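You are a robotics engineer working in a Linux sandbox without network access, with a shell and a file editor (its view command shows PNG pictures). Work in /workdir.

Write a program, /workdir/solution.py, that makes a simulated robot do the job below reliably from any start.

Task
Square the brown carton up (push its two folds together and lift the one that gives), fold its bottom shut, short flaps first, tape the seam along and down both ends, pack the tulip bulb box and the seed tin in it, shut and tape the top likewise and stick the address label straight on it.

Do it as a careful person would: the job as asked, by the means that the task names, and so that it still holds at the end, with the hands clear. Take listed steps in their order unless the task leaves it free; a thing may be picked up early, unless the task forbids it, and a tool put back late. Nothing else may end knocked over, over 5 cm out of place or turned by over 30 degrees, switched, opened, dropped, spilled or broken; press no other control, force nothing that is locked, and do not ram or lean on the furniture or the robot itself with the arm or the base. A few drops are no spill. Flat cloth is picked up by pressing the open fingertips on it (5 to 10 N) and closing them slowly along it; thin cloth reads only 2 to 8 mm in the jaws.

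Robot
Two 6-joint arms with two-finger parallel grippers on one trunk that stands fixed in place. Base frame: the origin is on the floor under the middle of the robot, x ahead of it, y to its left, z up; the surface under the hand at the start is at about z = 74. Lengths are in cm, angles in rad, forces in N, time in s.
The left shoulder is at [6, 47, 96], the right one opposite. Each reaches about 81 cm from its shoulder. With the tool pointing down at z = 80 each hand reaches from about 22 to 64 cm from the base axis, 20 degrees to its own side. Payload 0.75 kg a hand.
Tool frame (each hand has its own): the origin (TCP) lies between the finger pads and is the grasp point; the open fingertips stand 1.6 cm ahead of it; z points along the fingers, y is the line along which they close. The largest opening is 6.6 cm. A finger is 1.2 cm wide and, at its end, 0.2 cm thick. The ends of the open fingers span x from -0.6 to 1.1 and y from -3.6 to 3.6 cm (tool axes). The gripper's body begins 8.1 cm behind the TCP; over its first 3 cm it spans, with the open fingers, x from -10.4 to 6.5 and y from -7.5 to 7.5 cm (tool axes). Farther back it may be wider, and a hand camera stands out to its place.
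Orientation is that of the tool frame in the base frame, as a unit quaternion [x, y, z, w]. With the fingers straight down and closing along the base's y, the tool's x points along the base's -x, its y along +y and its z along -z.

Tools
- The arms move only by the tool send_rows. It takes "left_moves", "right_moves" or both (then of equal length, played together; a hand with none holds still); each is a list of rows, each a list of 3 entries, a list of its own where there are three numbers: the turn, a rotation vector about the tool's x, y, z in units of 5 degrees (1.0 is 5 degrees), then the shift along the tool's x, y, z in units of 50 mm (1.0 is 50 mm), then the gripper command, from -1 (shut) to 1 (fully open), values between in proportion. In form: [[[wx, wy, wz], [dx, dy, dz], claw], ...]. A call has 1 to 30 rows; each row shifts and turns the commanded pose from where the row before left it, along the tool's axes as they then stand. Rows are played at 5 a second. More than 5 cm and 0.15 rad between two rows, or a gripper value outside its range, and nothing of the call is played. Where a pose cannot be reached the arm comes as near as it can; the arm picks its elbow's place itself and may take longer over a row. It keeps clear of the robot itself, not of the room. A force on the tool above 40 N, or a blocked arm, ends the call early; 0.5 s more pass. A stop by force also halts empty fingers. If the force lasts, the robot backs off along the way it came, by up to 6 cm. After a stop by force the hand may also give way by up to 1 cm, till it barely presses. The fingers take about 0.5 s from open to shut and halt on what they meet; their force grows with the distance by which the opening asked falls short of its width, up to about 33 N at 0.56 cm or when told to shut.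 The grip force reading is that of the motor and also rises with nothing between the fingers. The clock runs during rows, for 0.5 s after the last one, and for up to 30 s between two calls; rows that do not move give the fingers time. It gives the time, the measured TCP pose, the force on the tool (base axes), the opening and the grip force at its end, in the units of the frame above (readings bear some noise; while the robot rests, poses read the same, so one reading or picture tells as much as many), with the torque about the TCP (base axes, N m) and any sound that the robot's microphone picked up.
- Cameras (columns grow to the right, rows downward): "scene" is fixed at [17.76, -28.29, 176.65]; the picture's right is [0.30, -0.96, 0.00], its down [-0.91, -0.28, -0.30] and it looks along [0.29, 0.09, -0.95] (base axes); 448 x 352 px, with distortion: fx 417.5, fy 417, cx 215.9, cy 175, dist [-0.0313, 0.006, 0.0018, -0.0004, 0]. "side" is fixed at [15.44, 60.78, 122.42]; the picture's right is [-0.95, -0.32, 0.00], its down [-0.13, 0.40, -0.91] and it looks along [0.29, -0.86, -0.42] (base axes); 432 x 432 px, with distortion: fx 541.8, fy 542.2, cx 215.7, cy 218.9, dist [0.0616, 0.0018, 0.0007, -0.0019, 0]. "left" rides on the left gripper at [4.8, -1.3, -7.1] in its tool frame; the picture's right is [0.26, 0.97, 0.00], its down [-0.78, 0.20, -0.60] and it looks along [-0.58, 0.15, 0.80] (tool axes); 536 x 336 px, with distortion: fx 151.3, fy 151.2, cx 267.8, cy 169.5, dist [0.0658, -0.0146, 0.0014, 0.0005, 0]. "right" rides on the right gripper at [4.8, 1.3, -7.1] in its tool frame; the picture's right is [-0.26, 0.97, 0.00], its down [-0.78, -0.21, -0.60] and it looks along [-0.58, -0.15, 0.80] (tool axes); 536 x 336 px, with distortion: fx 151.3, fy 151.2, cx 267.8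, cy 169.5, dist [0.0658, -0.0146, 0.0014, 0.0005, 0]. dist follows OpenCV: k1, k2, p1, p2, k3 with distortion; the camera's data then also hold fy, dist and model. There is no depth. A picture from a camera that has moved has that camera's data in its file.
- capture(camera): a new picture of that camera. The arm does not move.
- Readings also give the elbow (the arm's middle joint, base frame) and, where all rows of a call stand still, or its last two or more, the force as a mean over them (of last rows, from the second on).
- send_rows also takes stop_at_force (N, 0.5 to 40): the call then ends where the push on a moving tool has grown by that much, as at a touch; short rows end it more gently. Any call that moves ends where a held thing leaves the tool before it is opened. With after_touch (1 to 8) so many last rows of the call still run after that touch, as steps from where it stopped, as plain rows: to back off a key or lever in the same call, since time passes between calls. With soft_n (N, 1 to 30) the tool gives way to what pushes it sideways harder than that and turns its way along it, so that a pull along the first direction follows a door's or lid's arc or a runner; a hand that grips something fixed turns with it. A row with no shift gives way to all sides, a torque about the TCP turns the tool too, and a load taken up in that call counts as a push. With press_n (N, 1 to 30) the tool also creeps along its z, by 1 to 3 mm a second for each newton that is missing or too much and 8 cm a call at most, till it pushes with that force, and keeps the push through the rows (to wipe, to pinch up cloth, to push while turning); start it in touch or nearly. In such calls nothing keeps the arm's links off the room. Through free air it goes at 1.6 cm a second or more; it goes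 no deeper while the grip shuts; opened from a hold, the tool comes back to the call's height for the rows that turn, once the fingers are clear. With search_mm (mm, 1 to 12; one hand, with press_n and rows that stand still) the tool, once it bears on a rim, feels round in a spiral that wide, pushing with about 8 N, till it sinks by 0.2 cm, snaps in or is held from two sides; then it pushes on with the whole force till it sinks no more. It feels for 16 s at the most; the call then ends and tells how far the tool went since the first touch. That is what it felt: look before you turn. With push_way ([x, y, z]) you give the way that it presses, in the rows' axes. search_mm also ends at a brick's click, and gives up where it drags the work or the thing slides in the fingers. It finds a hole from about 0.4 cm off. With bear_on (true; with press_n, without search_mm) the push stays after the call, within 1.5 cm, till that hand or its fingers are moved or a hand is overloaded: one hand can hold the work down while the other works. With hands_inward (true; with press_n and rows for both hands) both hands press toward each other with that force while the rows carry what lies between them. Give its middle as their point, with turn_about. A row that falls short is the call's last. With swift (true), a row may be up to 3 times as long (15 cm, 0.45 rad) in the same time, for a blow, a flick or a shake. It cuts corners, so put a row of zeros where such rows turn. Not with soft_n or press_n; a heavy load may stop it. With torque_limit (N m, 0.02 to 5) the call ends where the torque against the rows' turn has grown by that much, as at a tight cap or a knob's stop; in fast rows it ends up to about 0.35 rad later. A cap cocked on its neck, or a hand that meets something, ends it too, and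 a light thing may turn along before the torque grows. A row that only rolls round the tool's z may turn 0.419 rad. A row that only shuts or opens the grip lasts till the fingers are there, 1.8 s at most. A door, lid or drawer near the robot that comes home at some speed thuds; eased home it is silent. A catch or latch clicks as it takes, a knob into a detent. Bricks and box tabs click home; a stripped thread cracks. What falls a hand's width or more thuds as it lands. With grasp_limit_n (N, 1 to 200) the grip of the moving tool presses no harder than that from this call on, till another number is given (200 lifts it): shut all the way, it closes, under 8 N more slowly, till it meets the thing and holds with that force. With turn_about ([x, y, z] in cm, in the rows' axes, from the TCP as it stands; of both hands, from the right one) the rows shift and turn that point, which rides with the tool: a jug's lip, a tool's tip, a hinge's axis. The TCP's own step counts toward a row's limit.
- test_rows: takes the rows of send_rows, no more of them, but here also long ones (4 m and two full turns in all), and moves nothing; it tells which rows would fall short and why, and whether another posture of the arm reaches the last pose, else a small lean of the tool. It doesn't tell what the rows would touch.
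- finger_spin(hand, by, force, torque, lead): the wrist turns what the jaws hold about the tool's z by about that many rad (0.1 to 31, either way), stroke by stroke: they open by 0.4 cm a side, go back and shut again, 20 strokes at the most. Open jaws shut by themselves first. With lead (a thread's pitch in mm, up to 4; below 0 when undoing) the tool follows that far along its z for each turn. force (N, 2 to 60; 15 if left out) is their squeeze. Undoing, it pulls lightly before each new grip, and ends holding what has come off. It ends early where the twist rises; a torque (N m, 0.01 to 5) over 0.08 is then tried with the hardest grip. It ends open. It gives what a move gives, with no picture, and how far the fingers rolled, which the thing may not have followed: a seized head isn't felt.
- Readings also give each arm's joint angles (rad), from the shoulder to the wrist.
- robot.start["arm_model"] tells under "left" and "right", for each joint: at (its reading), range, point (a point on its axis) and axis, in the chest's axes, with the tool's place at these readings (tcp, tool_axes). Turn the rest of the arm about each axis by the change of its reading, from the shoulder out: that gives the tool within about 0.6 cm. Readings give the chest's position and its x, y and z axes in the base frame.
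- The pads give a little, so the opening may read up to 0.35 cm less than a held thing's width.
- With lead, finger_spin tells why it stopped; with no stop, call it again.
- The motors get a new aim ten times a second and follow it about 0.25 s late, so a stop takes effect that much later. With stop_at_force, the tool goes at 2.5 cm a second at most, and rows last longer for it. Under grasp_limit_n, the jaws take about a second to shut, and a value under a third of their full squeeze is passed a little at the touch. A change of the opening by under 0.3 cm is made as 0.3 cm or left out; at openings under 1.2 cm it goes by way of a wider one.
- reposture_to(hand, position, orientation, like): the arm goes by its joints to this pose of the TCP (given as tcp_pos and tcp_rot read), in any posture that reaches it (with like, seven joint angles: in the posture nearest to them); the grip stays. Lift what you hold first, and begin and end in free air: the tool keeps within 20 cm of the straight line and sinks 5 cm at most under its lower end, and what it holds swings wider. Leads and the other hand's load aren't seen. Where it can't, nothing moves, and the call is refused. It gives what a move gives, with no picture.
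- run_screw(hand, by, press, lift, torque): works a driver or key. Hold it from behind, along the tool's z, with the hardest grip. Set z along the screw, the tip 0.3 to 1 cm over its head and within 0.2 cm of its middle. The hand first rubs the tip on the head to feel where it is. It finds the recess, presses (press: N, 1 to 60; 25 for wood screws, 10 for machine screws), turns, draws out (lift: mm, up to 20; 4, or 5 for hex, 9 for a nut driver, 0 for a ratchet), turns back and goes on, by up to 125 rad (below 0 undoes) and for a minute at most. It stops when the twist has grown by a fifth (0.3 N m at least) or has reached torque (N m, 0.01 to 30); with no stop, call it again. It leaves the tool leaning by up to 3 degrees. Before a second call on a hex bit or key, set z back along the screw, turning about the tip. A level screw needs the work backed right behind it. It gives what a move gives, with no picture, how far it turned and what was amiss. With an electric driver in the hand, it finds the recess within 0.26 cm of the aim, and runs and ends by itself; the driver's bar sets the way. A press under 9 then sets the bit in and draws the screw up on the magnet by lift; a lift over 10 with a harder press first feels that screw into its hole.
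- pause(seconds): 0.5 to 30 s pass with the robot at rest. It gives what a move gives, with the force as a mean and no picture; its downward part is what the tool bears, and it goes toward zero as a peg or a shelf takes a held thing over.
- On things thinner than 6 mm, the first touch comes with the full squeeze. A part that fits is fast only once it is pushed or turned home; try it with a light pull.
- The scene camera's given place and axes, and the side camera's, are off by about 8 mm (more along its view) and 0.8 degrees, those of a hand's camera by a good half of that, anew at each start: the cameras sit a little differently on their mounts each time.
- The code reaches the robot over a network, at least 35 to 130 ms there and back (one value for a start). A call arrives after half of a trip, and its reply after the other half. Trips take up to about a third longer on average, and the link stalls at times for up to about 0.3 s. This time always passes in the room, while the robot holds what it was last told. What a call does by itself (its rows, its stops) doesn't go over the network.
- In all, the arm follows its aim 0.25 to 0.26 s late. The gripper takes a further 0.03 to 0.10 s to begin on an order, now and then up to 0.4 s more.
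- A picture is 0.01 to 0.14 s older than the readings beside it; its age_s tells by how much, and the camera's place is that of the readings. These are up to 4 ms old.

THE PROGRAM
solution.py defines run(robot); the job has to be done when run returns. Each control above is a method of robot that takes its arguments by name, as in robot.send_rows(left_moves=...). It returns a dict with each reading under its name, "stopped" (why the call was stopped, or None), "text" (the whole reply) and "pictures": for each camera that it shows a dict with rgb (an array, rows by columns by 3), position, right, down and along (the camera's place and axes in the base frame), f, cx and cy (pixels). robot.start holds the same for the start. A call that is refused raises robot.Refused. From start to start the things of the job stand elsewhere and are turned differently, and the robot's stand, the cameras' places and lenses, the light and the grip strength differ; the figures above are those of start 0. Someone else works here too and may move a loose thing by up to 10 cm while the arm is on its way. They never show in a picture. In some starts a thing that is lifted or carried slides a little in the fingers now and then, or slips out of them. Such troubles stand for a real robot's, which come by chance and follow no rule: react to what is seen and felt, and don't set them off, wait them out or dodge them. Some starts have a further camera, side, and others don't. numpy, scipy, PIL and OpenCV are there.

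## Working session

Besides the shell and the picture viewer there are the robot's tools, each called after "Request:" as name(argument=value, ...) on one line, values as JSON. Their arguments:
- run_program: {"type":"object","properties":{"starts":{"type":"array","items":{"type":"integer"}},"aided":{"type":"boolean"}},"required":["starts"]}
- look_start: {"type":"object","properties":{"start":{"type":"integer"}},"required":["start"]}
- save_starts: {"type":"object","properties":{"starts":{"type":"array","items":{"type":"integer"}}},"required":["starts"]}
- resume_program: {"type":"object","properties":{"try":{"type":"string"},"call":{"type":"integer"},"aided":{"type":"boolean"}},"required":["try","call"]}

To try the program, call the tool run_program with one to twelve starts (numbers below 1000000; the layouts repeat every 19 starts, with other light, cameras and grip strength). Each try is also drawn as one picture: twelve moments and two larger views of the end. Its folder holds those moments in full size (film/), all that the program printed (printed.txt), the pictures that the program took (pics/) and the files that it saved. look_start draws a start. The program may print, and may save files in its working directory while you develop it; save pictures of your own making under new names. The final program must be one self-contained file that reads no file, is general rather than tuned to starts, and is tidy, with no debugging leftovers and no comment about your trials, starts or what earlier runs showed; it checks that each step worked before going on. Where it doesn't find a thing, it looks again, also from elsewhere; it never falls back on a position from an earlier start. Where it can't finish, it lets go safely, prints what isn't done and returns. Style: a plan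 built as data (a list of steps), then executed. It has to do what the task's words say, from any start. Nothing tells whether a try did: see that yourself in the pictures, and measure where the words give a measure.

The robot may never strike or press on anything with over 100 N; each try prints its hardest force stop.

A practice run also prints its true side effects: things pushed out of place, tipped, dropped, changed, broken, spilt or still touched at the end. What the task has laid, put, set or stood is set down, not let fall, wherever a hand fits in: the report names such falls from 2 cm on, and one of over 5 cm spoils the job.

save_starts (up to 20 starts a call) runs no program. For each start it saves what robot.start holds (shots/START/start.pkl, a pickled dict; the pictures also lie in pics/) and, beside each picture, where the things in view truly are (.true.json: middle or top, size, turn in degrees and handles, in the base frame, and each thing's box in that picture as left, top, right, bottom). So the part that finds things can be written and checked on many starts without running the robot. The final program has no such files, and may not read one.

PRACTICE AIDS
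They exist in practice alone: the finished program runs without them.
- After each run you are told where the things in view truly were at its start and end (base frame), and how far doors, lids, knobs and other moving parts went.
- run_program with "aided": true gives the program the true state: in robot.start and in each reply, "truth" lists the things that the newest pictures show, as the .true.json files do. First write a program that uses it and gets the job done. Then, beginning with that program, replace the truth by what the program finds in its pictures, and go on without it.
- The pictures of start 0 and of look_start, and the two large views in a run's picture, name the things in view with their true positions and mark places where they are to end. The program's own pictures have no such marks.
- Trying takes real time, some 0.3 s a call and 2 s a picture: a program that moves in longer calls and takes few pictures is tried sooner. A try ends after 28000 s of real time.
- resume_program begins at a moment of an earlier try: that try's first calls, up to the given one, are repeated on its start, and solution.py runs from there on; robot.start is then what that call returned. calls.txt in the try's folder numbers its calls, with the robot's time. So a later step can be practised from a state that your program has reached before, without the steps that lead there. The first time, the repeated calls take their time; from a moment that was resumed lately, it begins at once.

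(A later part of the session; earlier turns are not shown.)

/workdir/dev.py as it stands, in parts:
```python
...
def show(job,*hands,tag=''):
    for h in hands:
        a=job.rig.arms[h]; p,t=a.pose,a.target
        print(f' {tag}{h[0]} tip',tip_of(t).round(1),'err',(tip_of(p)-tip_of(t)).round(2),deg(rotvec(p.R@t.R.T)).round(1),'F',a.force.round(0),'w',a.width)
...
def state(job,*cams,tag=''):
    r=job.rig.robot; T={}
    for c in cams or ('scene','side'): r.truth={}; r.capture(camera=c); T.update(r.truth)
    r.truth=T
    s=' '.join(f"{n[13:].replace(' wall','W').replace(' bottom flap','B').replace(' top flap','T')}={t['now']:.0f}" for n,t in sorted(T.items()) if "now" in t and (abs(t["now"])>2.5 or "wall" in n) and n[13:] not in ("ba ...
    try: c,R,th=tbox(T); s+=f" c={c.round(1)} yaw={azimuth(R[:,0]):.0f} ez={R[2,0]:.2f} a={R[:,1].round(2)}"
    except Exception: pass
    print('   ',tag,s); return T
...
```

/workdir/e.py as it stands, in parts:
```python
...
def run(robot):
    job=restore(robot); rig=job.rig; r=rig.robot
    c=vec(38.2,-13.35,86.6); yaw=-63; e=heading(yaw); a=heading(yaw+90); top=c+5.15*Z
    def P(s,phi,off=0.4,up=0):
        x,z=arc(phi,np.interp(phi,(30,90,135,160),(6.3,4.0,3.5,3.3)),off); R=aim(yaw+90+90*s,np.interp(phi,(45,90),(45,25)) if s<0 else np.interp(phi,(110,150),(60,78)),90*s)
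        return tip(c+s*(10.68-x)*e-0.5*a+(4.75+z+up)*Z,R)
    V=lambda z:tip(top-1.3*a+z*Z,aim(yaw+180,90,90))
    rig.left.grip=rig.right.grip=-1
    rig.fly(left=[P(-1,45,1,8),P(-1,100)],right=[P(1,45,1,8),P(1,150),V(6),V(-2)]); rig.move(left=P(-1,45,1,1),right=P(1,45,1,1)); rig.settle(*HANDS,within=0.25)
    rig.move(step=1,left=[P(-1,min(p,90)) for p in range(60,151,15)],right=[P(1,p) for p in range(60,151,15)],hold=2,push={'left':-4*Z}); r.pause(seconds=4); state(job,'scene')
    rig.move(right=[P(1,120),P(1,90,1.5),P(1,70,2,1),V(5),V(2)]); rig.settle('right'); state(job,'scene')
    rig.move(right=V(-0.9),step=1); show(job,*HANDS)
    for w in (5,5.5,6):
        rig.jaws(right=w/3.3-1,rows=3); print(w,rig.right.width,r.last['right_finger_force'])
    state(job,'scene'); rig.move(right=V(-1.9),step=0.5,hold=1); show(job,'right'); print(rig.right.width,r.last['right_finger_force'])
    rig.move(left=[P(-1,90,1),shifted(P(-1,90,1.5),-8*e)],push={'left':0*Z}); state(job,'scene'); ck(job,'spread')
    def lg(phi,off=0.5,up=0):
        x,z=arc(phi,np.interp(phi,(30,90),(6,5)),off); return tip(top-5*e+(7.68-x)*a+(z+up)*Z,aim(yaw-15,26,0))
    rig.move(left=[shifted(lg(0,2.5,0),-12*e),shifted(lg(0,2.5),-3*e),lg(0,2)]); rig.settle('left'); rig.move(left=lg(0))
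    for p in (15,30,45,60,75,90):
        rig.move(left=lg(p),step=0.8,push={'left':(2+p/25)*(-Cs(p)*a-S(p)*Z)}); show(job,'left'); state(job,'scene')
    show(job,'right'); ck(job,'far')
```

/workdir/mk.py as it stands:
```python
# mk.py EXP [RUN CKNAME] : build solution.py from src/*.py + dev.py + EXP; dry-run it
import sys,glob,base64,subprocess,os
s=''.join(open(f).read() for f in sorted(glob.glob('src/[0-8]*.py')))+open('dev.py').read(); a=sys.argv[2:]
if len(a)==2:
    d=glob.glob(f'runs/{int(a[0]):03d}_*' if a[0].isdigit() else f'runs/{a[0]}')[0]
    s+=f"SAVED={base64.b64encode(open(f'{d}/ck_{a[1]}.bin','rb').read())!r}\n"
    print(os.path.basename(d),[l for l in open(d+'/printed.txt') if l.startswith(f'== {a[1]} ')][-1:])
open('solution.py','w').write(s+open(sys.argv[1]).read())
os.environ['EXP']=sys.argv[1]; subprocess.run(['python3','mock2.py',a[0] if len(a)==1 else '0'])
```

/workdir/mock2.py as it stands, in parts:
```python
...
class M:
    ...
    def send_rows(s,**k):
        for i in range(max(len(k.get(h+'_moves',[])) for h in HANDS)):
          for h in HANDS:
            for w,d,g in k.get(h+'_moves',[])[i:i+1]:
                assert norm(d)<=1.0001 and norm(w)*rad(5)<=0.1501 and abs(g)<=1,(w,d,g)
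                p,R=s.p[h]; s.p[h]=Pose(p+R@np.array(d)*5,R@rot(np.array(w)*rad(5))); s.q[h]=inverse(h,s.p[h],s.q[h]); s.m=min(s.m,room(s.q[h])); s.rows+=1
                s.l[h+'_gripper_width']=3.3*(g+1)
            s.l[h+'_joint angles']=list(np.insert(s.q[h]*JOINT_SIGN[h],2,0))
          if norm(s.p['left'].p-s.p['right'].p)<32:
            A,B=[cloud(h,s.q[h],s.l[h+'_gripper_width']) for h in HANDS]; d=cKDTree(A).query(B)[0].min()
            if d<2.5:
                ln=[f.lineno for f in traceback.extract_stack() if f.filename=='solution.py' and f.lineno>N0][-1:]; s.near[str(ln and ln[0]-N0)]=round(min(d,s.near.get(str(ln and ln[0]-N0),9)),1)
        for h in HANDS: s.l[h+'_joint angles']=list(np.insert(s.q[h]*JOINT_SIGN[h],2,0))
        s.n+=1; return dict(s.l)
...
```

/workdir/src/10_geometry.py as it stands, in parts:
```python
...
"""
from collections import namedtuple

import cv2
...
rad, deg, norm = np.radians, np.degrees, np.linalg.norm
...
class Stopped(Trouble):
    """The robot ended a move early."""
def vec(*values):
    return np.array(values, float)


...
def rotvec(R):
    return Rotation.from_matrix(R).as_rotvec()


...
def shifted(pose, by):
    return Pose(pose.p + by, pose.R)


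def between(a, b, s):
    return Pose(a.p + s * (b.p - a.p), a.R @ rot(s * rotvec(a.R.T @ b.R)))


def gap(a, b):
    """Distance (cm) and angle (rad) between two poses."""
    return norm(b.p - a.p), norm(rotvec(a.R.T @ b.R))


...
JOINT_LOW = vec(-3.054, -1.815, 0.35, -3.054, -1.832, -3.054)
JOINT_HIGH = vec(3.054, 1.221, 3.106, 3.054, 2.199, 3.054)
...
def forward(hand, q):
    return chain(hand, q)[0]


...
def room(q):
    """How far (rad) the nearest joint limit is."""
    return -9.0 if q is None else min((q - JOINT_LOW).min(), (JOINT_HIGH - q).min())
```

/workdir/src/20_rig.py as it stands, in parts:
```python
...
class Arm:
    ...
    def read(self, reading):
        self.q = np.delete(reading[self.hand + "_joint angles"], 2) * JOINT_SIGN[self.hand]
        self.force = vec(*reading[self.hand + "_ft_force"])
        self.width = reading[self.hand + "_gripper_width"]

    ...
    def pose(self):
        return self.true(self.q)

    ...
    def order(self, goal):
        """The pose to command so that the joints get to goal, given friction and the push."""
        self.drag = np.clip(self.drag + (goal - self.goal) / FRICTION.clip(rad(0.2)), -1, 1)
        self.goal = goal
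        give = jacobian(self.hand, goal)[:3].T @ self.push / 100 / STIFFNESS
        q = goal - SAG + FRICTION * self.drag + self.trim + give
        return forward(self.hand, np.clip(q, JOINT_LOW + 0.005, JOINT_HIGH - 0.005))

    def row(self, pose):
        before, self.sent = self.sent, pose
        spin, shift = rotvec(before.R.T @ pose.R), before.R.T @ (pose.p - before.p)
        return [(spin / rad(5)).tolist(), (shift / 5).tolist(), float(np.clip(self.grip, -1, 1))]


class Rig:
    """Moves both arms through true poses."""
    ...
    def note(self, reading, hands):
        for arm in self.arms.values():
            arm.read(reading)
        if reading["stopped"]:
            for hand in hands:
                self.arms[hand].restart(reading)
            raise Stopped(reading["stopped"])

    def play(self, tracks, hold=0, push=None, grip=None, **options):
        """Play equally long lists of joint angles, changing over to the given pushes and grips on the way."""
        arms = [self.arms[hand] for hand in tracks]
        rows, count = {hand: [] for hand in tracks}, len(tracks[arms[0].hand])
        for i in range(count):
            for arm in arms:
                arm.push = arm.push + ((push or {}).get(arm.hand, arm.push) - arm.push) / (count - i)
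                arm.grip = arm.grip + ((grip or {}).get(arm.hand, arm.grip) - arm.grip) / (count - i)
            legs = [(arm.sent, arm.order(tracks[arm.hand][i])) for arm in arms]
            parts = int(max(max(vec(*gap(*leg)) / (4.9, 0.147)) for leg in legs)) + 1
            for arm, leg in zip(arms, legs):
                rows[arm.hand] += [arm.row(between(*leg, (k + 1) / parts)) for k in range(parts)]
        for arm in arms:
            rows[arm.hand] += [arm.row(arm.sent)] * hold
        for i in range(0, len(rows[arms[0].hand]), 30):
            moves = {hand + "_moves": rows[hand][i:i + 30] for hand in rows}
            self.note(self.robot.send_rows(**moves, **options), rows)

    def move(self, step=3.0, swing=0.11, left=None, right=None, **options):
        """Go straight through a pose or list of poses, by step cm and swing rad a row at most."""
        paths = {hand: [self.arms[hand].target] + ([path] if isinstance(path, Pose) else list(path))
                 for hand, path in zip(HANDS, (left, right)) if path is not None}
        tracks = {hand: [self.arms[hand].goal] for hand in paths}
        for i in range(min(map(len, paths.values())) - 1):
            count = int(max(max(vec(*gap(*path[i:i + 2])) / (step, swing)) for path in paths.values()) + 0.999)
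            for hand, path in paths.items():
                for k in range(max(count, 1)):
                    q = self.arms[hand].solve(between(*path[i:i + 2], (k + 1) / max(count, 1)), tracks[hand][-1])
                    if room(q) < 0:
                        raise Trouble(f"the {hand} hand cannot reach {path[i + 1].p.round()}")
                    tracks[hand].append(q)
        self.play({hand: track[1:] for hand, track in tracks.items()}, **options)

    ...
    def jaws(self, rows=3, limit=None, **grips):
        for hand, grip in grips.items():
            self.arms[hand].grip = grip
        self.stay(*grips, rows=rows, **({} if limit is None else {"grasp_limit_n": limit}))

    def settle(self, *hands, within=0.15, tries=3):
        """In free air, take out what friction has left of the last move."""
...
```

Request:
resume_program(try="042_start4", call=135, aided=true)

```text
start 4: the program ran to its end; ended at 248 s after 37 calls; force stops 0; side effects: order carton left bottom is still touched; order carton back bottom is still touched; picture: runs/053_start4/film.png
truly, at the start (base frame, cm): brown carton middle [36.9, -9.4, 74.2], turned -96.0 degrees; tulip bulb box middle [34.3, 11.4, 77.5], turned -30.0 degrees; brown carton inside top [32.4, -8.9, 81.8], turned -96.0 degrees; seed tin middle [30.4, 23.0, 77.7], turned 141.0 degrees; address label middle [55.1, 17.2, 81.5], turned -88.0 degrees; brown carton left wall middle [37.2, -6.4, 74.8], turned to 2.0 degrees (shut 90.0, open 0.0); brown carton left bottom flap middle [28.8, -5.5, 74.8], turned to 0.0 degrees (shut 90.0, open 0.0); brown carton front bottom flap middle [28.0, -8.4, 74.2], turned to 0.0 degrees (shut 90.0, open 0.0); brown carton back wall middle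 [35.3, -24.3, 75.1], turned to 178.0 degrees (shut 90.0, open 0.0); brown carton left top flap middle [45.6, -7.3, 74.8], turned to 0.0 degrees (shut 90.0, open 0.0); brown carton back bottom flap middle [26.4, -23.3, 75.1], turned to 0.0 degrees (shut 90.0, open 0.0); brown carton front top flap middle [45.7, -10.3, 74.2], turned to 0.0 degrees (shut 90.0, open 0.0); brown carton right wall middle [35.0, -27.3, 74.4], turned to 2.0 degrees (shut 90.0, open 0.0); brown carton back top flap middle [44.1, -25.2, 75.1], turned to 0.0 degrees (shut 90.0, open 0.0); brown carton right bottom flap middle [26.5, -26.4, 74.4], turned to -0.0 degrees (shut 90.0, open 0.0); label feeder middle [57.7, 17.3, 77.7], turned -88.0 degrees
truly, at the end (base frame, cm): brown carton middle [32.7, -15.1, 87.1], turned -62.0 degrees; tulip bulb box middle [41.5, 23.2, 77.5], turned -40.0 degrees; brown carton inside top [39.6, -11.5, 91.3], turned -62.0 degrees; seed tin middle [30.4, 23.0, 77.7], turned 141.0 degrees; address label middle [55.1, 17.2, 81.5], turned -88.0 degrees; brown carton front bottom flap middle [32.8, -15.0, 96.0], turned to -1.4 degrees (shut 90.0, open 0.0); brown carton left bottom flap middle [36.3, -5.4, 93.3], turned to 62.0 degrees (shut 90.0, open 0.0); brown carton back bottom flap middle [46.8, -8.5, 95.5], turned to 0.1 degrees (shut 90.0, open 0.0); brown carton right bottom flap middle [43.5, -18.5, 93.9], turned to 52.3 degrees (shut 90.0, open 0.0); brown carton back wall middle [46.6, -8.6, 86.6], turned to 92.8 degrees (shut 90.0, open 0.0); brown carton left wall middle [34.7, -2.4, 86.8], turned to 87.2 degrees (shut 90.0, open 0.0); brown carton right wall middle [44.7, -21.3, 86.9], turned to 87.2 degrees (shut 90.0, open 0.0); brown carton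 front top flap middle [32.6, -15.2, 78.2], turned to 1.0 degrees (shut 90.0, open 0.0); brown carton back top flap middle [46.3, -8.8, 77.8], turned to 1.9 degrees (shut 90.0, open 0.0); brown carton left top flap middle [34.5, -2.5, 78.4], turned to -0.0 degrees (shut 90.0, open 0.0); brown carton right top flap middle [44.4, -21.4, 78.4], turned to 0.3 degrees (shut 90.0, open 0.0)
truly, parts that move: brown carton left wall turns from 90 (shut) to 0 (open) degrees: 2 at the start, 2 to 91 on the way, 87.2 at the end; brown carton left bottom flap turns from 90 (shut) to 0 (open) degrees: 0 at the start, 0 to 65.5 on the way, 62 at the end; brown carton front bottom flap turns from 90 (shut) to 0 (open) degrees: 0 at the start, -1.4 to 0 on the way, -1.4 at the end; brown carton back wall turns from 90 (shut) to 0 (open) degrees: 178 at the start, 89 to 178 on the way, 92.8 at the end; brown carton left top flap turns from 90 (shut) to 0 (open) degrees: 0 at the start, 0 to 0 on the way, -0 at the end; brown carton back bottom flap turns from 90 (shut) to 0 (open) degrees: 0 at the start, -1.5 to 0.1 on the way, 0.1 at the end; brown carton front top flap turns from 90 (shut) to 0 (open) degrees: 0 at the start, 0 to 1.4 on the way, 1 at the end; brown carton right wall turns from 90 (shut) to 0 (open) degrees: 2 at the start, 2 to 91 on the way, 87.2 at the end
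  [ 140 ["left hand out of reach, approached as far as the arm can: row 6 (row 6: the arm can't take that pose from this posture; short by 0.3 cm and 0.017 rad)"] ]
     leftB=65 leftW=91 rightB=70 c=[ 38.8 -13.1  86.6] yaw=-67 ez=0.00 a=[ 0.  0. -1.]
     leftB=66 leftW=91 rightB=52 c=[ 38.8 -13.1  86.6] yaw=-67 ez=0.00 a=[ 0.  0. -1.]
 l tip [34.7 -7.6 91.8] err [ 0.52 -0.08  1.37] [7.1 2.8 1. ] F [-1. -2.  4.] w 0.0
 r tip [ 37.  -13.9  90.8] err [-1.64  1.51  5.33] [14.1  7.8  0.6] F [0. 0. 2.] w 0.0
5 4.98 0.1
5.5 5.48 0.2
6 5.98 0.1
     leftB=66 leftW=91 rightB=52 c=[ 38.8 -13.1  86.6] yaw=-67 ez=0.00 a=[ 0.  0. -1.]
 r tip [ 37.  -13.9  89.8] err [-1.94  1.71  5.16] [13.9  7.9  0.5] F [1. 2. 2.] w 5.98
5.98 0.1
  [ 154 ['left hand out of reach, approached as far as the arm can: row 4 (row 4: joint 6 at its end (1 is at the shoulder); short by 1.8 cm and 0.017 rad)'] ]
     leftB=53 leftW=91 rightB=52 c=[ 38.8 -13.1  86.6] yaw=-67 ez=0.00 a=[ 0.  0. -1.]
== spread call 155 t 232.6
 l tip [41.8 -5.9 97.7] err [ 1.47 -3.16  2.8 ] [6.5 1.3 2. ] F [ 6. -6. -1.] w 0.0
     leftB=53 leftW=91 rightB=52 c=[ 38.8 -13.1  86.6] yaw=-67 ez=0.00 a=[ 0.  0. -1.]
 l tip [40.5 -6.6 97.2] err [ 1.27 -3.05  2.52] [6.9 1.4 1.6] F [ 6. -6. -0.] w 0.0
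     leftB=53 leftW=91 rightB=52 c=[ 38.8 -13.1  86.6] yaw=-67 ez=0.00 a=[ 0.  0. -1.]
 l tip [39.5 -7.1 96.2] err [ 1.3  -2.67  2.1 ] [7.8 1.3 1.3] F [ 5. -5. -0.] w 0.0
     leftB=53 leftW=91 rightB=52 c=[ 38.8 -13.1  86.6] yaw=-67 ez=0.00 a=[ 0.  0. -1.]
 l tip [38.8 -7.5 94.9] err [ 1.64 -2.07  2.11] [8.3 1.5 1.8] F [ 2. -2.  0.] w 0.0
     leftB=53 leftW=91 rightB=52 c=[ 38.8 -13.1  86.6] yaw=-67 ez=0.00 a=[ 0.  0. -1.]
 l tip [38.4 -7.7 93.6] err [ 2.1  -1.37  2.03] [8.9 0.8 2.6] F [ 2. -1.  3.] w 0.0
     leftB=58 leftW=89 rightB=52 c=[ 39.1 -12.4  86.6] yaw=-64 ez=0.00 a=[ 0.  0. -1.]
 l tip [38.3 -7.7 92.2] err [ 2.79 -1.08  3.04] [ 8.4 -0.7  2.7] F [ 2. -4. 12.] w 0.0
     leftB=62 leftW=87 rightB=52 c=[ 39.7 -11.9  86.8] yaw=-62 ez=-0.00 a=[-0.02 -0.01 -1.  ]
 r tip [ 37.  -13.9  89.8] err [-1.94  1.71  5.16] [13.9  7.9  0.5] F [1. 1. 3.] w 5.98
== far call 172 t 247.7
```

```bash
cd /workdir
python3 - <<'E'
s=open('src/20_rig.py').read()
old=s[s.index("    def play(self, tracks"):s.index("    def move(self, step")]
new='''    def send(self, orders, **options):
        """Command equally long lists of (pose, grip); take up again after a row that fell a little short."""
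        done, count, misses = 0, min(map(len, orders.values())), 0
        while done < count:
            batch = {hand: orders[hand][done:done + 30] for hand in orders}
            moves = {hand + "_moves": [self.arms[hand].row(*order) for order in batch[hand]] for hand in batch}
            reading = self.robot.send_rows(**moves, **options)
            self.note(reading, batch)
            short = re.findall(r"(left|right) hand out of reach.*?row (\\d+)", reading["text"])
            played = min([int(row) for _, row in short] + [30, count - done])
            for hand in batch:
                self.arms[hand].sent = batch[hand][played - 1][0]
            for hand, _ in short:
                self.arms[hand].sent, self.arms[hand].adrift = forward(hand, self.arms[hand].q), True
            done, misses = done + played, misses + bool(short)
            if misses > 4 or any(gap(self.arms[hand].sent, batch[hand][played - 1][0])[0] > 4 for hand, _ in short):
                for arm in map(self.arms.get, batch):
                    arm.goal = arm.q.copy()
                raise Stopped(f"the {short[0][0]} hand fell short")

    def play(self, tracks, hold=0, push=None, grip=None, **options):
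        """Play equally long lists of joint angles, changing over to the given pushes and grips on the way."""
        arms = [self.arms[hand] for hand in tracks]
        orders, count = {arm.hand: [(arm.sent, arm.grip)] for arm in arms}, len(tracks[arms[0].hand])
        for i in range(count):
            for arm in arms:
                arm.push = arm.push + ((push or {}).get(arm.hand, arm.push) - arm.push) / (count - i)
                arm.grip = arm.grip + ((grip or {}).get(arm.hand, arm.grip) - arm.grip) / (count - i)
            legs = [(orders[arm.hand][-1][0], arm.order(tracks[arm.hand][i])) for arm in arms]
            parts = int(max(max(vec(*gap(*leg)) / (4.9, 0.147)) for leg in legs)) + 1
            for arm, leg in zip(arms, legs):
                orders[arm.hand] += [(between(*leg, (k + 1) / parts), arm.grip) for k in range(parts)]
        self.send({hand: rows[1:] + rows[-1:] * hold for hand, rows in orders.items()}, **options)

'''
s=s.replace(old,new)
s=s.replace('''    def row(self, pose):
        before, self.sent = self.sent, pose
        spin, shift = rotvec(before.R.T @ pose.R), before.R.T @ (pose.p - before.p)
        return [(spin / rad(5)).tolist(), (shift / 5).tolist(), float(np.clip(self.grip, -1, 1))]''','''    def row(self, pose, grip):
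        before = self.sent
        self.sent = pose = between(before, pose, 1 / max(1, *vec(*gap(before, pose)) / (4.95, 0.149)))
        spin, shift = rotvec(before.R.T @ pose.R), before.R.T @ (pose.p - before.p)
        return [(spin / rad(5)).tolist(), (shift / 5).tolist(), float(np.clip(grip, -1, 1))]''')
s=s.replace('''            for hand in batch:
                self.arms[hand].sent = batch[hand][played - 1][0]
''','''            for hand in batch if short else ():
                self.arms[hand].sent = batch[hand][played - 1][0]
''')
open('src/20_rig.py','w').write(s)
s=open('src/10_geometry.py').read()
s=s.replace("from collections import namedtuple\n","import re\nfrom collections import namedtuple\n")
s=s.replace('''    """How far (rad) the nearest joint limit is."""
    return -9.0 if q is None else min((q - JOINT_LOW).min(), (JOINT_HIGH - q).min())''','''    """How far (rad) the nearest joint limit is, or the straight wrist, where the arm loses an axis."""
    return -9.0 if q is None else min((q - JOINT_LOW).min(), (JOINT_HIGH - q).min(), abs(q[4]) - 0.1)''')
open('src/10_geometry.py','w').write(s)
E
sed -i "s/R=aim(yaw+90+90\*s,np.interp/R=aim(yaw+90+90*s-(25 if s<0 else 0),np.interp/; s/aim(yaw-15,26,0)/aim(yaw-25,26,0)/" e.py; python3 mk.py e.py 42 short
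```

```text
mock ok, calls 21 rows 122 min room 0.485 hands near (e.py line: cm) {'19': 2.2, '22': 2.3, '24': 1.5}
042_start4 ['== short call 135 t 206.9\n']
```

Request:
resume_program(try="042_start4", call=135, aided=true)

```text
start 4: the program ran to its end; ended at 259 s after 37 calls; force stops 0; side effects: order carton left bottom is still touched; order carton right bottom is still touched; picture: runs/054_start4/film.png
truly, at the start (base frame, cm): brown carton middle [36.9, -9.4, 74.2], turned -96.0 degrees; tulip bulb box middle [34.3, 11.4, 77.5], turned -30.0 degrees; brown carton inside top [32.4, -8.9, 81.8], turned -96.0 degrees; seed tin middle [30.4, 23.0, 77.7], turned 141.0 degrees; address label middle [55.1, 17.2, 81.5], turned -88.0 degrees; brown carton left wall middle [37.2, -6.4, 74.8], turned to 2.0 degrees (shut 90.0, open 0.0); brown carton left bottom flap middle [28.8, -5.5, 74.8], turned to 0.0 degrees (shut 90.0, open 0.0); brown carton front bottom flap middle [28.0, -8.4, 74.2], turned to 0.0 degrees (shut 90.0, open 0.0); brown carton back wall middle [35.3, -24.3, 75.1], turned to 178.0 degrees (shut 90.0, open 0.0); brown carton left top flap middle [45.6, -7.3, 74.8], turned to 0.0 degrees (shut 90.0, open 0.0); brown carton back bottom flap middle [26.4, -23.3, 75.1], turned to 0.0 degrees (shut 90.0, open 0.0); brown carton front top flap middle [45.7, -10.3, 74.2], turned to 0.0 degrees (shut 90.0, open 0.0); brown carton right wall middle [35.0, -27.3, 74.4], turned to 2.0 degrees (shut 90.0, open 0.0); brown carton back top flap middle [44.1, -25.2, 75.1], turned to 0.0 degrees (shut 90.0, open 0.0); brown carton right bottom flap middle [26.5, -26.4, 74.4], turned to -0.0 degrees (shut 90.0, open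 0.0); label feeder middle [57.7, 17.3, 77.7], turned -88.0 degrees
truly, at the end (base frame, cm): brown carton middle [29.7, -21.9, 86.6], turned -46.0 degrees; tulip bulb box middle [41.5, 23.2, 77.5], turned -40.0 degrees; brown carton inside top [35.2, -16.6, 91.1], turned -46.0 degrees; seed tin middle [30.4, 23.0, 77.7], turned 141.0 degrees; address label middle [55.1, 17.2, 81.5], turned -88.0 degrees; brown carton back bottom flap middle [41.1, -11.8, 95.5], turned to 1.5 degrees (shut 90.0, open 0.0); brown carton back wall middle [41.2, -11.8, 86.6], turned to 92.5 degrees (shut 90.0, open 0.0); brown carton left bottom flap middle [30.4, -11.9, 90.2], turned to 107.8 degrees (shut 90.0, open 0.0); brown carton right bottom flap middle [40.3, -21.7, 91.5], turned to 86.9 degrees (shut 90.0, open 0.0); brown carton left wall middle [28.0, -9.1, 86.6], turned to 87.5 degrees (shut 90.0, open 0.0); brown carton front bottom flap middle [29.6, -22.0, 95.5], turned to -1.3 degrees (shut 90.0, open 0.0); brown carton right wall middle [42.8, -24.6, 86.6], turned to 87.5 degrees (shut 90.0, open 0.0); brown carton back top flap middle [41.2, -11.8, 77.8], turned to -0.3 degrees (shut 90.0, open 0.0); brown carton left top flap middle [28.0, -9.1, 78.2], turned to 0.0 degrees (shut 90.0, open 0.0); brown carton front top flap middle [29.8, -21.8, 77.8], turned to 2.5 degrees (shut 90.0, open 0.0); brown carton right top flap middle [42.8, -24.6, 78.2], turned to 0.3 degrees (shut 90.0, open 0.0)
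truly, parts that move: brown carton left wall turns from 90 (shut) to 0 (open) degrees: 2 at the start, 2 to 89.1 on the way, 87.5 at the end; brown carton left bottom flap turns from 90 (shut) to 0 (open) degrees: 0 at the start, 0 to 117.2 on the way, 107.8 at the end; brown carton front bottom flap turns from 90 (shut) to 0 (open) degrees: 0 at the start, -1.4 to 0 on the way, -1.3 at the end; brown carton back wall turns from 90 (shut) to 0 (open) degrees: 178 at the start, 90.9 to 178 on the way, 92.5 at the end; brown carton left top flap turns from 90 (shut) to 0 (open) degrees: 0 at the start, 0 to 0 on the way, 0 at the end; brown carton back bottom flap turns from 90 (shut) to 0 (open) degrees: 0 at the start, -1.5 to 6.9 on the way, 1.5 at the end; brown carton front top flap turns from 90 (shut) to 0 (open) degrees: 0 at the start, 0 to 2.5 on the way, 2.5 at the end; brown carton right wall turns from 90 (shut) to 0 (open) degrees: 2 at the start, 2 to 89.1 on the way, 87.5 at the end
     leftB=90 leftW=88 rightB=131 c=[ 38.2 -13.4  86.6] yaw=-63 ez=0.00 a=[ 0.  0. -1.]
     leftB=93 leftW=88 rightB=77 c=[ 38.2 -13.4  86.7] yaw=-63 ez=0.00 a=[ 0.  0. -1.]
 l tip [34.7 -7.6 91.8] err [-0.13  0.11 -0.36] [ 0.5 -0.7 -0.6] F [-2. -0.  6.] w 0.0
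 r tip [ 37.  -13.9  90.8] err [ 0.05 -0.15 -0.05] [-0.2 -0.1 -0.3] F [0. 0. 2.] w 0.0
5 4.96 0.1
5.5 5.0 0.0
6 5.04 0.1
     leftB=93 leftW=89 rightB=76 c=[ 38.3 -13.4  86.6] yaw=-63 ez=0.00 a=[ 0.  0. -1.]
 r tip [ 37.  -13.9  89.8] err [-0.05  0.08  0.12] [ 0.2 -0.7 -1.7] F [-0.  4.  4.] w 4.94
4.94 0.0
     leftB=117 leftW=89 rightB=92 c=[ 38.2 -13.6  87.9] yaw=-61 ez=-0.13 a=[-0.06  0.11 -0.99]
== spread call 155 t 243.9
 l tip [41.8 -5.9 97.7] err [-0.06  0.01 -0.3 ] [ 0.4 -0.3 -0.1] F [10. -2.  0.] w 0.0
     backB=7 leftB=117 leftW=87 rightB=92 c=[ 37.9 -13.8  87.9] yaw=-59 ez=-0.13 a=[-0.06  0.11 -0.99]
 l tip [40.5 -6.6 97.2] err [ 0.14  0.41 -0.26] [ 0.8 -0.7 -0. ] F [ 6. -3. -1.] w 0.0
     backB=4 leftB=113 leftW=88 rightB=91 c=[ 37.  -15.2  87.2] yaw=-56 ez=0.00 a=[ 0.06  0.04 -1.  ]
 l tip [39.5 -7.1 96.2] err [-1.53 -0.45 -0.22] [ 1.3 -1.4 -2.3] F [ 5. -0.  1.] w 0.0
     backB=4 leftB=108 leftW=88 rightB=87 c=[ 35.8 -16.5  86.6] yaw=-47 ez=0.00 a=[ 0.  0. -1.]
 l tip [38.8 -7.5 94.9] err [-1.   -0.16 -0.52] [ 1.5 -1.6 -1.9] F [3. 1. 2.] w 0.0
     backB=3 leftB=108 leftW=88 rightB=87 c=[ 35.6 -16.7  86.6] yaw=-47 ez=0.00 a=[ 0.  0. -1.]
 l tip [38.4 -7.7 93.6] err [-0.81  0.08 -1.49] [ 2.6 -1.4 -2. ] F [2. 1. 2.] w 0.0
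     leftB=108 leftW=88 rightB=87 c=[ 35.4 -16.8  86.6] yaw=-46 ez=0.00 a=[ 0.  0. -1.]
 l tip [38.3 -7.7 92.3] err [-0.61  0.27 -1.84] [ 3.2 -1.6 -1.6] F [ 1. -0.  1.] w 0.0
     leftB=108 leftW=88 rightB=87 c=[ 35.4 -16.8  86.6] yaw=-46 ez=0.00 a=[ 0.  0. -1.]
 r tip [ 37.  -13.9  89.8] err [-0.16 -0.31 -0.44] [-0.5  0.2 -0.2] F [-1.  0.  2.] w 5.98
== far call 172 t 258.8
```

```bash
cd /workdir
python3 - <<'E'
s=open('e.py').read()
s=s.replace("P(-1,min(p,90))","P(-1,min(p,105))").replace("rig.move(right=[P(1,120),P(1,90,1.5),P(1,70,2,1),V(5),V(2)]); rig.settle('right')","rig.move(left=P(-1,78),push={'left':-2*Z}); rig.move(right=[P(1,120),P(1,90,1.5),P(1,70,2,1),V(5),V(2)]); rig.settle('right')")
s=s.replace("V(-0.9)","V(-0.3)").replace("V(-1.9)","V(-1.4)").replace("for w in (5,5.5,6):","for w in (6.6,6.6):").replace("rows=3); print(w","rows=4,limit=12); print(w")
s=s.replace("rig.move(left=[P(-1,90,1),shifted(P(-1,90,1.5),-8*e)]","rig.move(left=[P(-1,78,1.2),shifted(P(-1,78,1.7),-8*e)]").replace("top-5*e+(7.68","top-4.5*e+(7.68").replace("(15,30,45,60,75,90)","(15,30,45,60,75)")
open('e.py','w').write(s)
E
python3 mk.py e.py 42 short
```

```text
mock ok, calls 20 rows 121 min room 0.485 hands near (e.py line: cm) {'17': 1.2, '18': 0.9, '19': 0.8, '22': 1.9, '24': 1.6}
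042_start4 ['== short call 135 t 206.9\n']
```

```bash
cd /workdir && sed -i "s/np.interp(phi,(45,90),(45,25))/np.interp(phi,(45,100),(20,25))/" e.py; python3 mk.py e.py 42 short
```

```text
mock ok, calls 20 rows 135 min room 0.478 hands near (e.py line: cm) {'17': 1.2, '18': 0.9, '19': 1.0, '22': 1.9, '24': 1.6}
042_start4 ['== short call 135 t 206.9\n']
```

```bash
cd /workdir && python3 - <<'E'
s=open('mock2.py').read()
s=s.replace("d=cKDTree(A).query(B)[0].min()","D,I=cKDTree(A).query(B); d=D.min(); j=D.argmin()\n            if d<1.3 and os.environ.get('V'): print(d.round(1),(s.p['left'].R.T@(A[I[j]]-s.p['left'].p)).round(1),(s.p['right'].R.T@(B[j]-s.p['right'].p)).round(1),'NEAR')")
open('mock2.py','w').write(s)
E
V=1 python3 mk.py e.py 42 short | grep NEAR | uniq | head -5; sed -n 7,9p e.py
```

```text
1.2 [ 0.6 -0.2  1.6] [-1.5  4.3 -2.4] NEAR
1.1 [ 0.6 -0.2  1.6] [-1.7  4.5 -3.4] NEAR
1.0 [ 0.6 -0.2  1.6] [-1.7  4.5 -3.4] NEAR
0.9 [ 0.6 -0.2  1.6] [-1.7  4.5 -3.4] NEAR
1.0 [ 0.6 -0.2  1.6] [-1.9  4.7 -4.4] NEAR
    def P(s,phi,off=0.4,up=0):
        x,z=arc(phi,np.interp(phi,(30,90,135,160),(6.3,4.0,3.5,3.3)),off); R=aim(yaw+90+90*s-(25 if s<0 else 0),np.interp(phi,(45,100),(20,25)) if s<0 else np.interp(phi,(110,150),(60,78)),90*s)
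        return tip(c+s*(10.68-x)*e-0.5*a+(4.75+z+up)*Z,R)
```

```bash
cd /workdir && sed -i "s/np.interp(phi,(30,90,135,160)/np.interp(phi,(30,75,135,160)/" e.py; python3 mk.py e.py 42 short
```

```text
mock ok, calls 20 rows 132 min room 0.479 hands near (e.py line: cm) {'17': 1.7, '18': 1.5, '19': 1.5, '22': 1.9, '24': 1.6}
042_start4 ['== short call 135 t 206.9\n']
```

Request:
resume_program(try="042_start4", call=135, aided=true)

```text
start 4: the program ran to its end; ended at 250 s after 31 calls; force stops 0; side effects: order carton left bottom is still touched; order carton back bottom is still touched; order carton right bottom is still touched; picture: runs/055_start4/film.png
truly, at the start (base frame, cm): brown carton middle [36.9, -9.4, 74.2], turned -96.0 degrees; tulip bulb box middle [34.3, 11.4, 77.5], turned -30.0 degrees; brown carton inside top [32.4, -8.9, 81.8], turned -96.0 degrees; seed tin middle [30.4, 23.0, 77.7], turned 141.0 degrees; address label middle [55.1, 17.2, 81.5], turned -88.0 degrees; brown carton left wall middle [37.2, -6.4, 74.8], turned to 2.0 degrees (shut 90.0, open 0.0); brown carton left bottom flap middle [28.8, -5.5, 74.8], turned to 0.0 degrees (shut 90.0, open 0.0); brown carton front bottom flap middle [28.0, -8.4, 74.2], turned to 0.0 degrees (shut 90.0, open 0.0); brown carton back wall middle [35.3, -24.3, 75.1], turned to 178.0 degrees (shut 90.0, open 0.0); brown carton left top flap middle [45.6, -7.3, 74.8], turned to 0.0 degrees (shut 90.0, open 0.0); brown carton back bottom flap middle [26.4, -23.3, 75.1], turned to 0.0 degrees (shut 90.0, open 0.0); brown carton front top flap middle [45.7, -10.3, 74.2], turned to 0.0 degrees (shut 90.0, open 0.0); brown carton right wall middle [35.0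, -27.3, 74.4], turned to 2.0 degrees (shut 90.0, open 0.0); brown carton back top flap middle [44.1, -25.2, 75.1], turned to 0.0 degrees (shut 90.0, open 0.0); brown carton right bottom flap middle [26.5, -26.4, 74.4], turned to -0.0 degrees (shut 90.0, open 0.0); label feeder middle [57.7, 17.3, 77.7], turned -88.0 degrees
truly, at the end (base frame, cm): brown carton middle [31.6, -16.8, 86.6], turned -61.0 degrees; tulip bulb box middle [41.5, 23.2, 77.5], turned -40.0 degrees; brown carton inside top [38.4, -13.1, 91.1], turned -61.0 degrees; seed tin middle [30.4, 23.0, 77.7], turned 141.0 degrees; address label middle [55.1, 17.2, 81.5], turned -88.0 degrees; brown carton back bottom flap middle [44.8, -9.8, 95.5], turned to 6.4 degrees (shut 90.0, open 0.0); brown carton front bottom flap middle [31.6, -16.9, 95.5], turned to -1.4 degrees (shut 90.0, open 0.0); brown carton right bottom flap middle [41.9, -19.4, 92.6], turned to 71.0 degrees (shut 90.0, open 0.0); brown carton left bottom flap middle [34.9, -6.9, 92.8], turned to 66.6 degrees (shut 90.0, open 0.0); brown carton back wall middle [45.2, -9.5, 86.6], turned to 90.8 degrees (shut 90.0, open 0.0); brown carton left wall middle [33.3, -3.8, 86.6], turned to 89.2 degrees (shut 90.0, open 0.0); brown carton right wall middle [43.6, -22.5, 86.6], turned to 89.2 degrees (shut 90.0, open 0.0); brown carton front top flap middle [31.6, -16.8, 77.8], turned to -0.7 degrees (shut 90.0, open 0.0); brown carton back top flap middle [45.0, -9.6, 77.8], turned to 2.6 degrees (shut 90.0, open 0.0); brown carton left top flap middle [33.3, -3.8, 78.1], turned to -0.1 degrees (shut 90.0, open 0.0); brown carton right top flap middle [43.6, -22.5, 78.2], turned to 0.4 degrees (shut 90.0, open 0.0)
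truly, parts that move: brown carton left wall turns from 90 (shut) to 0 (open) degrees: 2 at the start, 2 to 89.2 on the way, 89.2 at the end; brown carton left bottom flap turns from 90 (shut) to 0 (open) degrees: 0 at the start, 0 to 91.6 on the way, 66.6 at the end; brown carton front bottom flap turns from 90 (shut) to 0 (open) degrees: 0 at the start, -1.4 to 0 on the way, -1.4 at the end; brown carton back wall turns from 90 (shut) to 0 (open) degrees: 178 at the start, 90.8 to 178 on the way, 90.8 at the end; brown carton left top flap turns from 90 (shut) to 0 (open) degrees: 0 at the start, -0.1 to 0 on the way, -0.1 at the end; brown carton back bottom flap turns from 90 (shut) to 0 (open) degrees: 0 at the start, -1.5 to 6.4 on the way, 6.4 at the end; brown carton front top flap turns from 90 (shut) to 0 (open) degrees: 0 at the start, -3.1 to 1.7 on the way, -0.7 at the end; brown carton right wall turns from 90 (shut) to 0 (open) degrees: 2 at the start, 2 to 89.2 on the way, 89.2 at the end
     leftB=92 leftW=88 rightB=131 c=[ 38.2 -13.4  86.6] yaw=-63 ez=0.00 a=[ 0.  0. -1.]
     leftB=73 leftW=87 rightB=78 c=[ 38.2 -13.6  86.6] yaw=-63 ez=0.00 a=[ 0.  0. -1.]
 l tip [34.6 -7.5 92.6] err [ 0.1  -0.05  0.09] [ 0.1 -0.8 -0.3] F [ 3. -4.  0.] w 0.0
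 r tip [ 37.  -13.9  91.4] err [ 0.05 -0.07  0.33] [ 0.3 -0.3  0. ] F [-1. -1.  1.] w 0.0
6.6 5.82 0.1
6.6 5.82 0.1
     leftB=65 leftW=89 rightB=69 c=[ 38.3 -13.4  86.6] yaw=-61 ez=0.00 a=[ 0.  0. -1.]
 r tip [ 37.  -13.9  90.4] err [0.8  0.07 2.28] [ 1.9 -2.1 -0.7] F [ 0. -2. 25.] w 5.76
5.76 0.0
     backT=5 frontT=-3 leftB=66 leftW=89 rightB=70 c=[ 38.7 -13.1  86.6] yaw=-61 ez=0.00 a=[ 0.  0. -1.]
== spread call 154 t 239.4
 l tip [42.  -6.3 97.7] err [ 1.2   0.97 -0.76] [0.7 0.7 1.3] F [10. -1. -1.] w 0.0
     backB=4 backT=5 frontT=-3 leftB=66 leftW=89 rightB=70 c=[ 38.7 -13.1  86.6] yaw=-61 ez=0.00 a=[ 0.  0. -1.]
 l tip [40.7 -7.  97.2] err [ 2.24  1.65 -0.3 ] [0.8 0.1 2. ] F [12.  0.  1.] w 0.0
     backB=6 backT=4 leftB=66 leftW=89 rightB=70 c=[ 38.6 -13.1  86.6] yaw=-61 ez=0.00 a=[ 0.  0. -1.]
 l tip [39.7 -7.5 96.2] err [3.19 2.15 0.75] [-0.1 -0.   3.4] F [13.  1.  7.] w 0.0
     backB=6 backT=4 leftB=66 leftW=89 rightB=70 c=[ 38.6 -13.1  86.6] yaw=-61 ez=0.00 a=[ 0.  0. -1.]
 l tip [39.  -7.9 94.9] err [3.91 2.54 1.16] [-0.2 -0.1  4.3] F [12.  5. 11.] w 0.0
     backB=6 backT=3 leftB=66 leftW=89 rightB=71 c=[ 38.5 -13.2  86.6] yaw=-61 ez=0.00 a=[ 0.  0. -1.]
 l tip [38.6 -8.1 93.6] err [4.59 2.86 0.34] [0.6 0.7 5.5] F [12.  5. 12.] w 0.0
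     backB=6 backT=3 leftB=67 leftW=89 rightB=71 c=[ 38.4 -13.2  86.6] yaw=-61 ez=0.00 a=[ 0.  0. -1.]
 r tip [ 37.  -13.9  90.4] err [ 0.51 -0.03  2.12] [ 1.5 -1.6 -1.5] F [-7. -6. 27.] w 5.64
== far call 166 t 250.2
```

```bash
cd /workdir
python3 - <<'E'
s=open('e.py').read()
a=s.index("    for w in (6.6"); b=s.index("    state(job,'scene'); rig.move(right=V(-1.4)")
s=s[:a]+'''    rig.jaws(right=4.2/3.3-1); last=rig.right.width
    for w in np.arange(4.52,6.6,0.32):
        rig.jaws(right=w/3.3-1,rows=1); print(round(w,2),rig.right.width,end='; ')
        if rig.right.width-last<0.17: break
        last=rig.right.width
    state(job,'scene'); w=rig.right.width; rig.jaws(right=(w-0.35)/3.3-1,rows=1); rig.jaws(right=(w+0.08)/3.3-1,rows=1); show(job,'right')
'''+s[b:]
s=s.replace("P(-1,78","P(-1,86").replace("rig.move(right=V(-1.4),step=0.5,hold=1)","rig.move(right=V(-1.5),step=0.5,hold=1,push={'right':-3*Z})")
open('e.py','w').write(s)
E
python3 mk.py e.py 42 short
```

```text
mock ok, calls 28 rows 136 min room 0.479 hands near (e.py line: cm) {'18': 1.8, '21': 1.7, '22': 1.4, '23': 1.2, '26': 1.9, '28': 1.6}
042_start4 ['== short call 135 t 206.9\n']
```

Request:
resume_program(try="042_start4", call=135, aided=true)

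```text
start 4: the program ran to its end; ended at 255 s after 41 calls; force stops 0; side effects: order carton left bottom is still touched; order carton back bottom is still touched; order carton right bottom is still touched; picture: runs/056_start4/film.png
truly, at the start (base frame, cm): brown carton middle [36.9, -9.4, 74.2], turned -96.0 degrees; tulip bulb box middle [34.3, 11.4, 77.5], turned -30.0 degrees; brown carton inside top [32.4, -8.9, 81.8], turned -96.0 degrees; seed tin middle [30.4, 23.0, 77.7], turned 141.0 degrees; address label middle [55.1, 17.2, 81.5], turned -88.0 degrees; brown carton left wall middle [37.2, -6.4, 74.8], turned to 2.0 degrees (shut 90.0, open 0.0); brown carton left bottom flap middle [28.8, -5.5, 74.8], turned to 0.0 degrees (shut 90.0, open 0.0); brown carton front bottom flap middle [28.0, -8.4, 74.2], turned to 0.0 degrees (shut 90.0, open 0.0); brown carton back wall middle [35.3, -24.3, 75.1], turned to 178.0 degrees (shut 90.0, open 0.0); brown carton left top flap middle [45.6, -7.3, 74.8], turned to 0.0 degrees (shut 90.0, open 0.0); brown carton back bottom flap middle [26.4, -23.3, 75.1], turned to 0.0 degrees (shut 90.0, open 0.0); brown carton front top flap middle [45.7, -10.3, 74.2], turned to 0.0 degrees (shut 90.0, open 0.0); brown carton right wall middle [35.0, -27.3, 74.4], turned to 2.0 degrees (shut 90.0, open 0.0); brown carton back top flap middle [44.1, -25.2, 75.1], turned to 0.0 degrees (shut 90.0, open 0.0); brown carton right bottom flap middle [26.5, -26.4, 74.4], turned to -0.0 degrees (shut 90.0, open 0.0); label feeder middle [57.7, 17.3, 77.7], turned -88.0 degrees
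truly, at the end (base frame, cm): brown carton middle [27.9, -20.4, 86.6], turned -56.0 degrees; tulip bulb box middle [41.5, 23.2, 77.5], turned -40.0 degrees; brown carton inside top [34.3, -16.2, 91.1], turned -56.0 degrees; seed tin middle [30.4, 23.0, 77.7], turned 141.0 degrees; address label middle [55.1, 17.2, 81.5], turned -88.0 degrees; brown carton back bottom flap middle [40.9, -12.5, 95.5], turned to 2.2 degrees (shut 90.0, open 0.0); brown carton back wall middle [41.1, -12.4, 86.6], turned to 92.3 degrees (shut 90.0, open 0.0); brown carton left bottom flap middle [30.5, -10.7, 90.5], turned to 102.6 degrees (shut 90.0, open 0.0); brown carton right bottom flap middle [38.4, -22.1, 91.9], turned to 81.6 degrees (shut 90.0, open 0.0); brown carton left wall middle [28.6, -7.5, 86.6], turned to 87.7 degrees (shut 90.0, open 0.0); brown carton front bottom flap middle [27.9, -20.4, 95.5], turned to -1.4 degrees (shut 90.0, open 0.0); brown carton right wall middle [40.4, -25.3, 86.6], turned to 87.7 degrees (shut 90.0, open 0.0); brown carton back top flap middle [41.1, -12.4, 77.8], turned to -0.9 degrees (shut 90.0, open 0.0); brown carton left top flap middle [28.6, -7.5, 78.2], turned to -0.0 degrees (shut 90.0, open 0.0); brown carton front top flap middle [28.1, -20.3, 77.8], turned to 3.2 degrees (shut 90.0, open 0.0); brown carton right top flap middle [40.4, -25.3, 78.2], turned to 0.3 degrees (shut 90.0, open 0.0)
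truly, parts that move: brown carton left wall turns from 90 (shut) to 0 (open) degrees: 2 at the start, 2 to 88.1 on the way, 87.7 at the end; brown carton left bottom flap turns from 90 (shut) to 0 (open) degrees: 0 at the start, 0 to 102.9 on the way, 102.6 at the end; brown carton front bottom flap turns from 90 (shut) to 0 (open) degrees: 0 at the start, -1.4 to 0 on the way, -1.4 at the end; brown carton back wall turns from 90 (shut) to 0 (open) degrees: 178 at the start, 91.9 to 178 on the way, 92.3 at the end; brown carton left top flap turns from 90 (shut) to 0 (open) degrees: 0 at the start, 0 to 0 on the way, -0 at the end; brown carton back bottom flap turns from 90 (shut) to 0 (open) degrees: 0 at the start, -1.5 to 7.4 on the way, 2.2 at the end; brown carton front top flap turns from 90 (shut) to 0 (open) degrees: 0 at the start, 0 to 3.8 on the way, 3.2 at the end; brown carton right wall turns from 90 (shut) to 0 (open) degrees: 2 at the start, 2 to 88.1 on the way, 87.7 at the end
     leftB=92 leftW=88 rightB=131 c=[ 38.1 -13.4  86.6] yaw=-63 ez=0.00 a=[ 0.  0. -1.]
     leftB=87 leftW=87 rightB=78 c=[ 38.2 -13.5  86.6] yaw=-63 ez=0.00 a=[ 0.  0. -1.]
 l tip [34.7 -7.5 92. ] err [ 0.15 -0.07 -0.28] [ 0.2 -0.3 -0.3] F [ 3. -3.  0.] w 0.0
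 r tip [ 37.  -13.9  91.4] err [-0.07  0.01  0.39] [ 0.2 -0.3 -0.1] F [0. 1. 2.] w 0.0
4.52 4.48; 4.84 4.88; 5.16 5.18; 5.48 5.48; 5.8 5.76; 6.12 6.08; 6.44 6.48;      leftB=87 leftW=88 rightB=78 c=[ 38.2 -13.6  86.6] yaw=-63 ez=0.00 a=[ 0.  0. -1.]
 r tip [ 37.  -13.9  91.4] err [-0.25  0.21  0.33] [ 0.4 -0.2  0.2] F [-0.  0.  3.] w 6.56
     leftB=87 leftW=88 rightB=78 c=[ 38.3 -13.6  86.6] yaw=-63 ez=0.00 a=[ 0.  0. -1.]
 r tip [ 37.  -13.9  90.2] err [-0.34  0.17  0.06] [0.2 0.  0.2] F [2. 2. 6.] w 6.52
6.52 0.1
     leftB=100 leftW=88 rightB=89 c=[ 38.2 -13.8  86.6] yaw=-63 ez=0.00 a=[ 0.  0. -1.]
== spread call 163 t 242.9
 l tip [42.  -6.3 97.7] err [-0.7  -0.22 -0.55] [ 0.7 -0.1 -1. ] F [ 8. -3. -0.] w 0.0
     backB=7 leftB=103 leftW=87 rightB=88 c=[ 37.4 -14.4  86.8] yaw=-61 ez=-0.00 a=[ 0.01  0.01 -1.  ]
 l tip [40.7 -7.  97.2] err [-0.9  -0.43 -0.42] [ 0.8 -0.5 -1.8] F [ 8. -4.  0.] w 0.0
     backB=7 frontT=4 leftB=102 leftW=88 rightB=84 c=[ 36.  -15.2  86.6] yaw=-60 ez=0.00 a=[ 0.  0. -1.]
 l tip [39.7 -7.5 96.2] err [-0.78 -0.35 -0.14] [ 0.9 -1.2 -1.7] F [ 6. -1.  2.] w 0.0
     backB=6 frontT=3 leftB=102 leftW=88 rightB=83 c=[ 35.1 -15.9  86.6] yaw=-58 ez=0.00 a=[ 0.  0. -1.]
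 l tip [39.  -7.9 94.9] err [-0.33  0.04 -0.22] [ 1.3 -1.9 -1.7] F [3. 0. 3.] w 0.0
     backB=5 leftB=102 leftW=88 rightB=82 c=[ 34.8 -16.2  86.6] yaw=-57 ez=0.00 a=[ 0.  0. -1.]
 l tip [38.6 -8.1 93.6] err [-0.26  0.23 -1.26] [ 2.3 -1.6 -1.8] F [3. 0. 3.] w 0.0
     frontT=3 leftB=103 leftW=88 rightB=82 c=[ 34.5 -16.4  86.6] yaw=-56 ez=0.00 a=[ 0.  0. -1.]
 r tip [ 37.  -13.9  90.2] err [-0.41  0.09 -0.13] [-0.1  0.3  0.4] F [-2.  0.  4.] w 6.56
== far call 176 t 254.6
```

```bash
cd /workdir
sed -i "s/rig.move(right=V(-0.3),step=1);/rig.move(right=V(-1.0),step=1); rig.settle('right');/; s/V(-1.5),step/V(-2.1),step/; s/P(-1,86/P(-1,82/g" e.py && python3 mk.py e.py 42 short
```

```text
mock ok, calls 28 rows 136 min room 0.479 hands near (e.py line: cm) {'18': 1.6, '21': 1.5, '22': 1.2, '23': 1.1, '26': 1.9, '28': 1.5}
042_start4 ['== short call 135 t 206.9\n']
```

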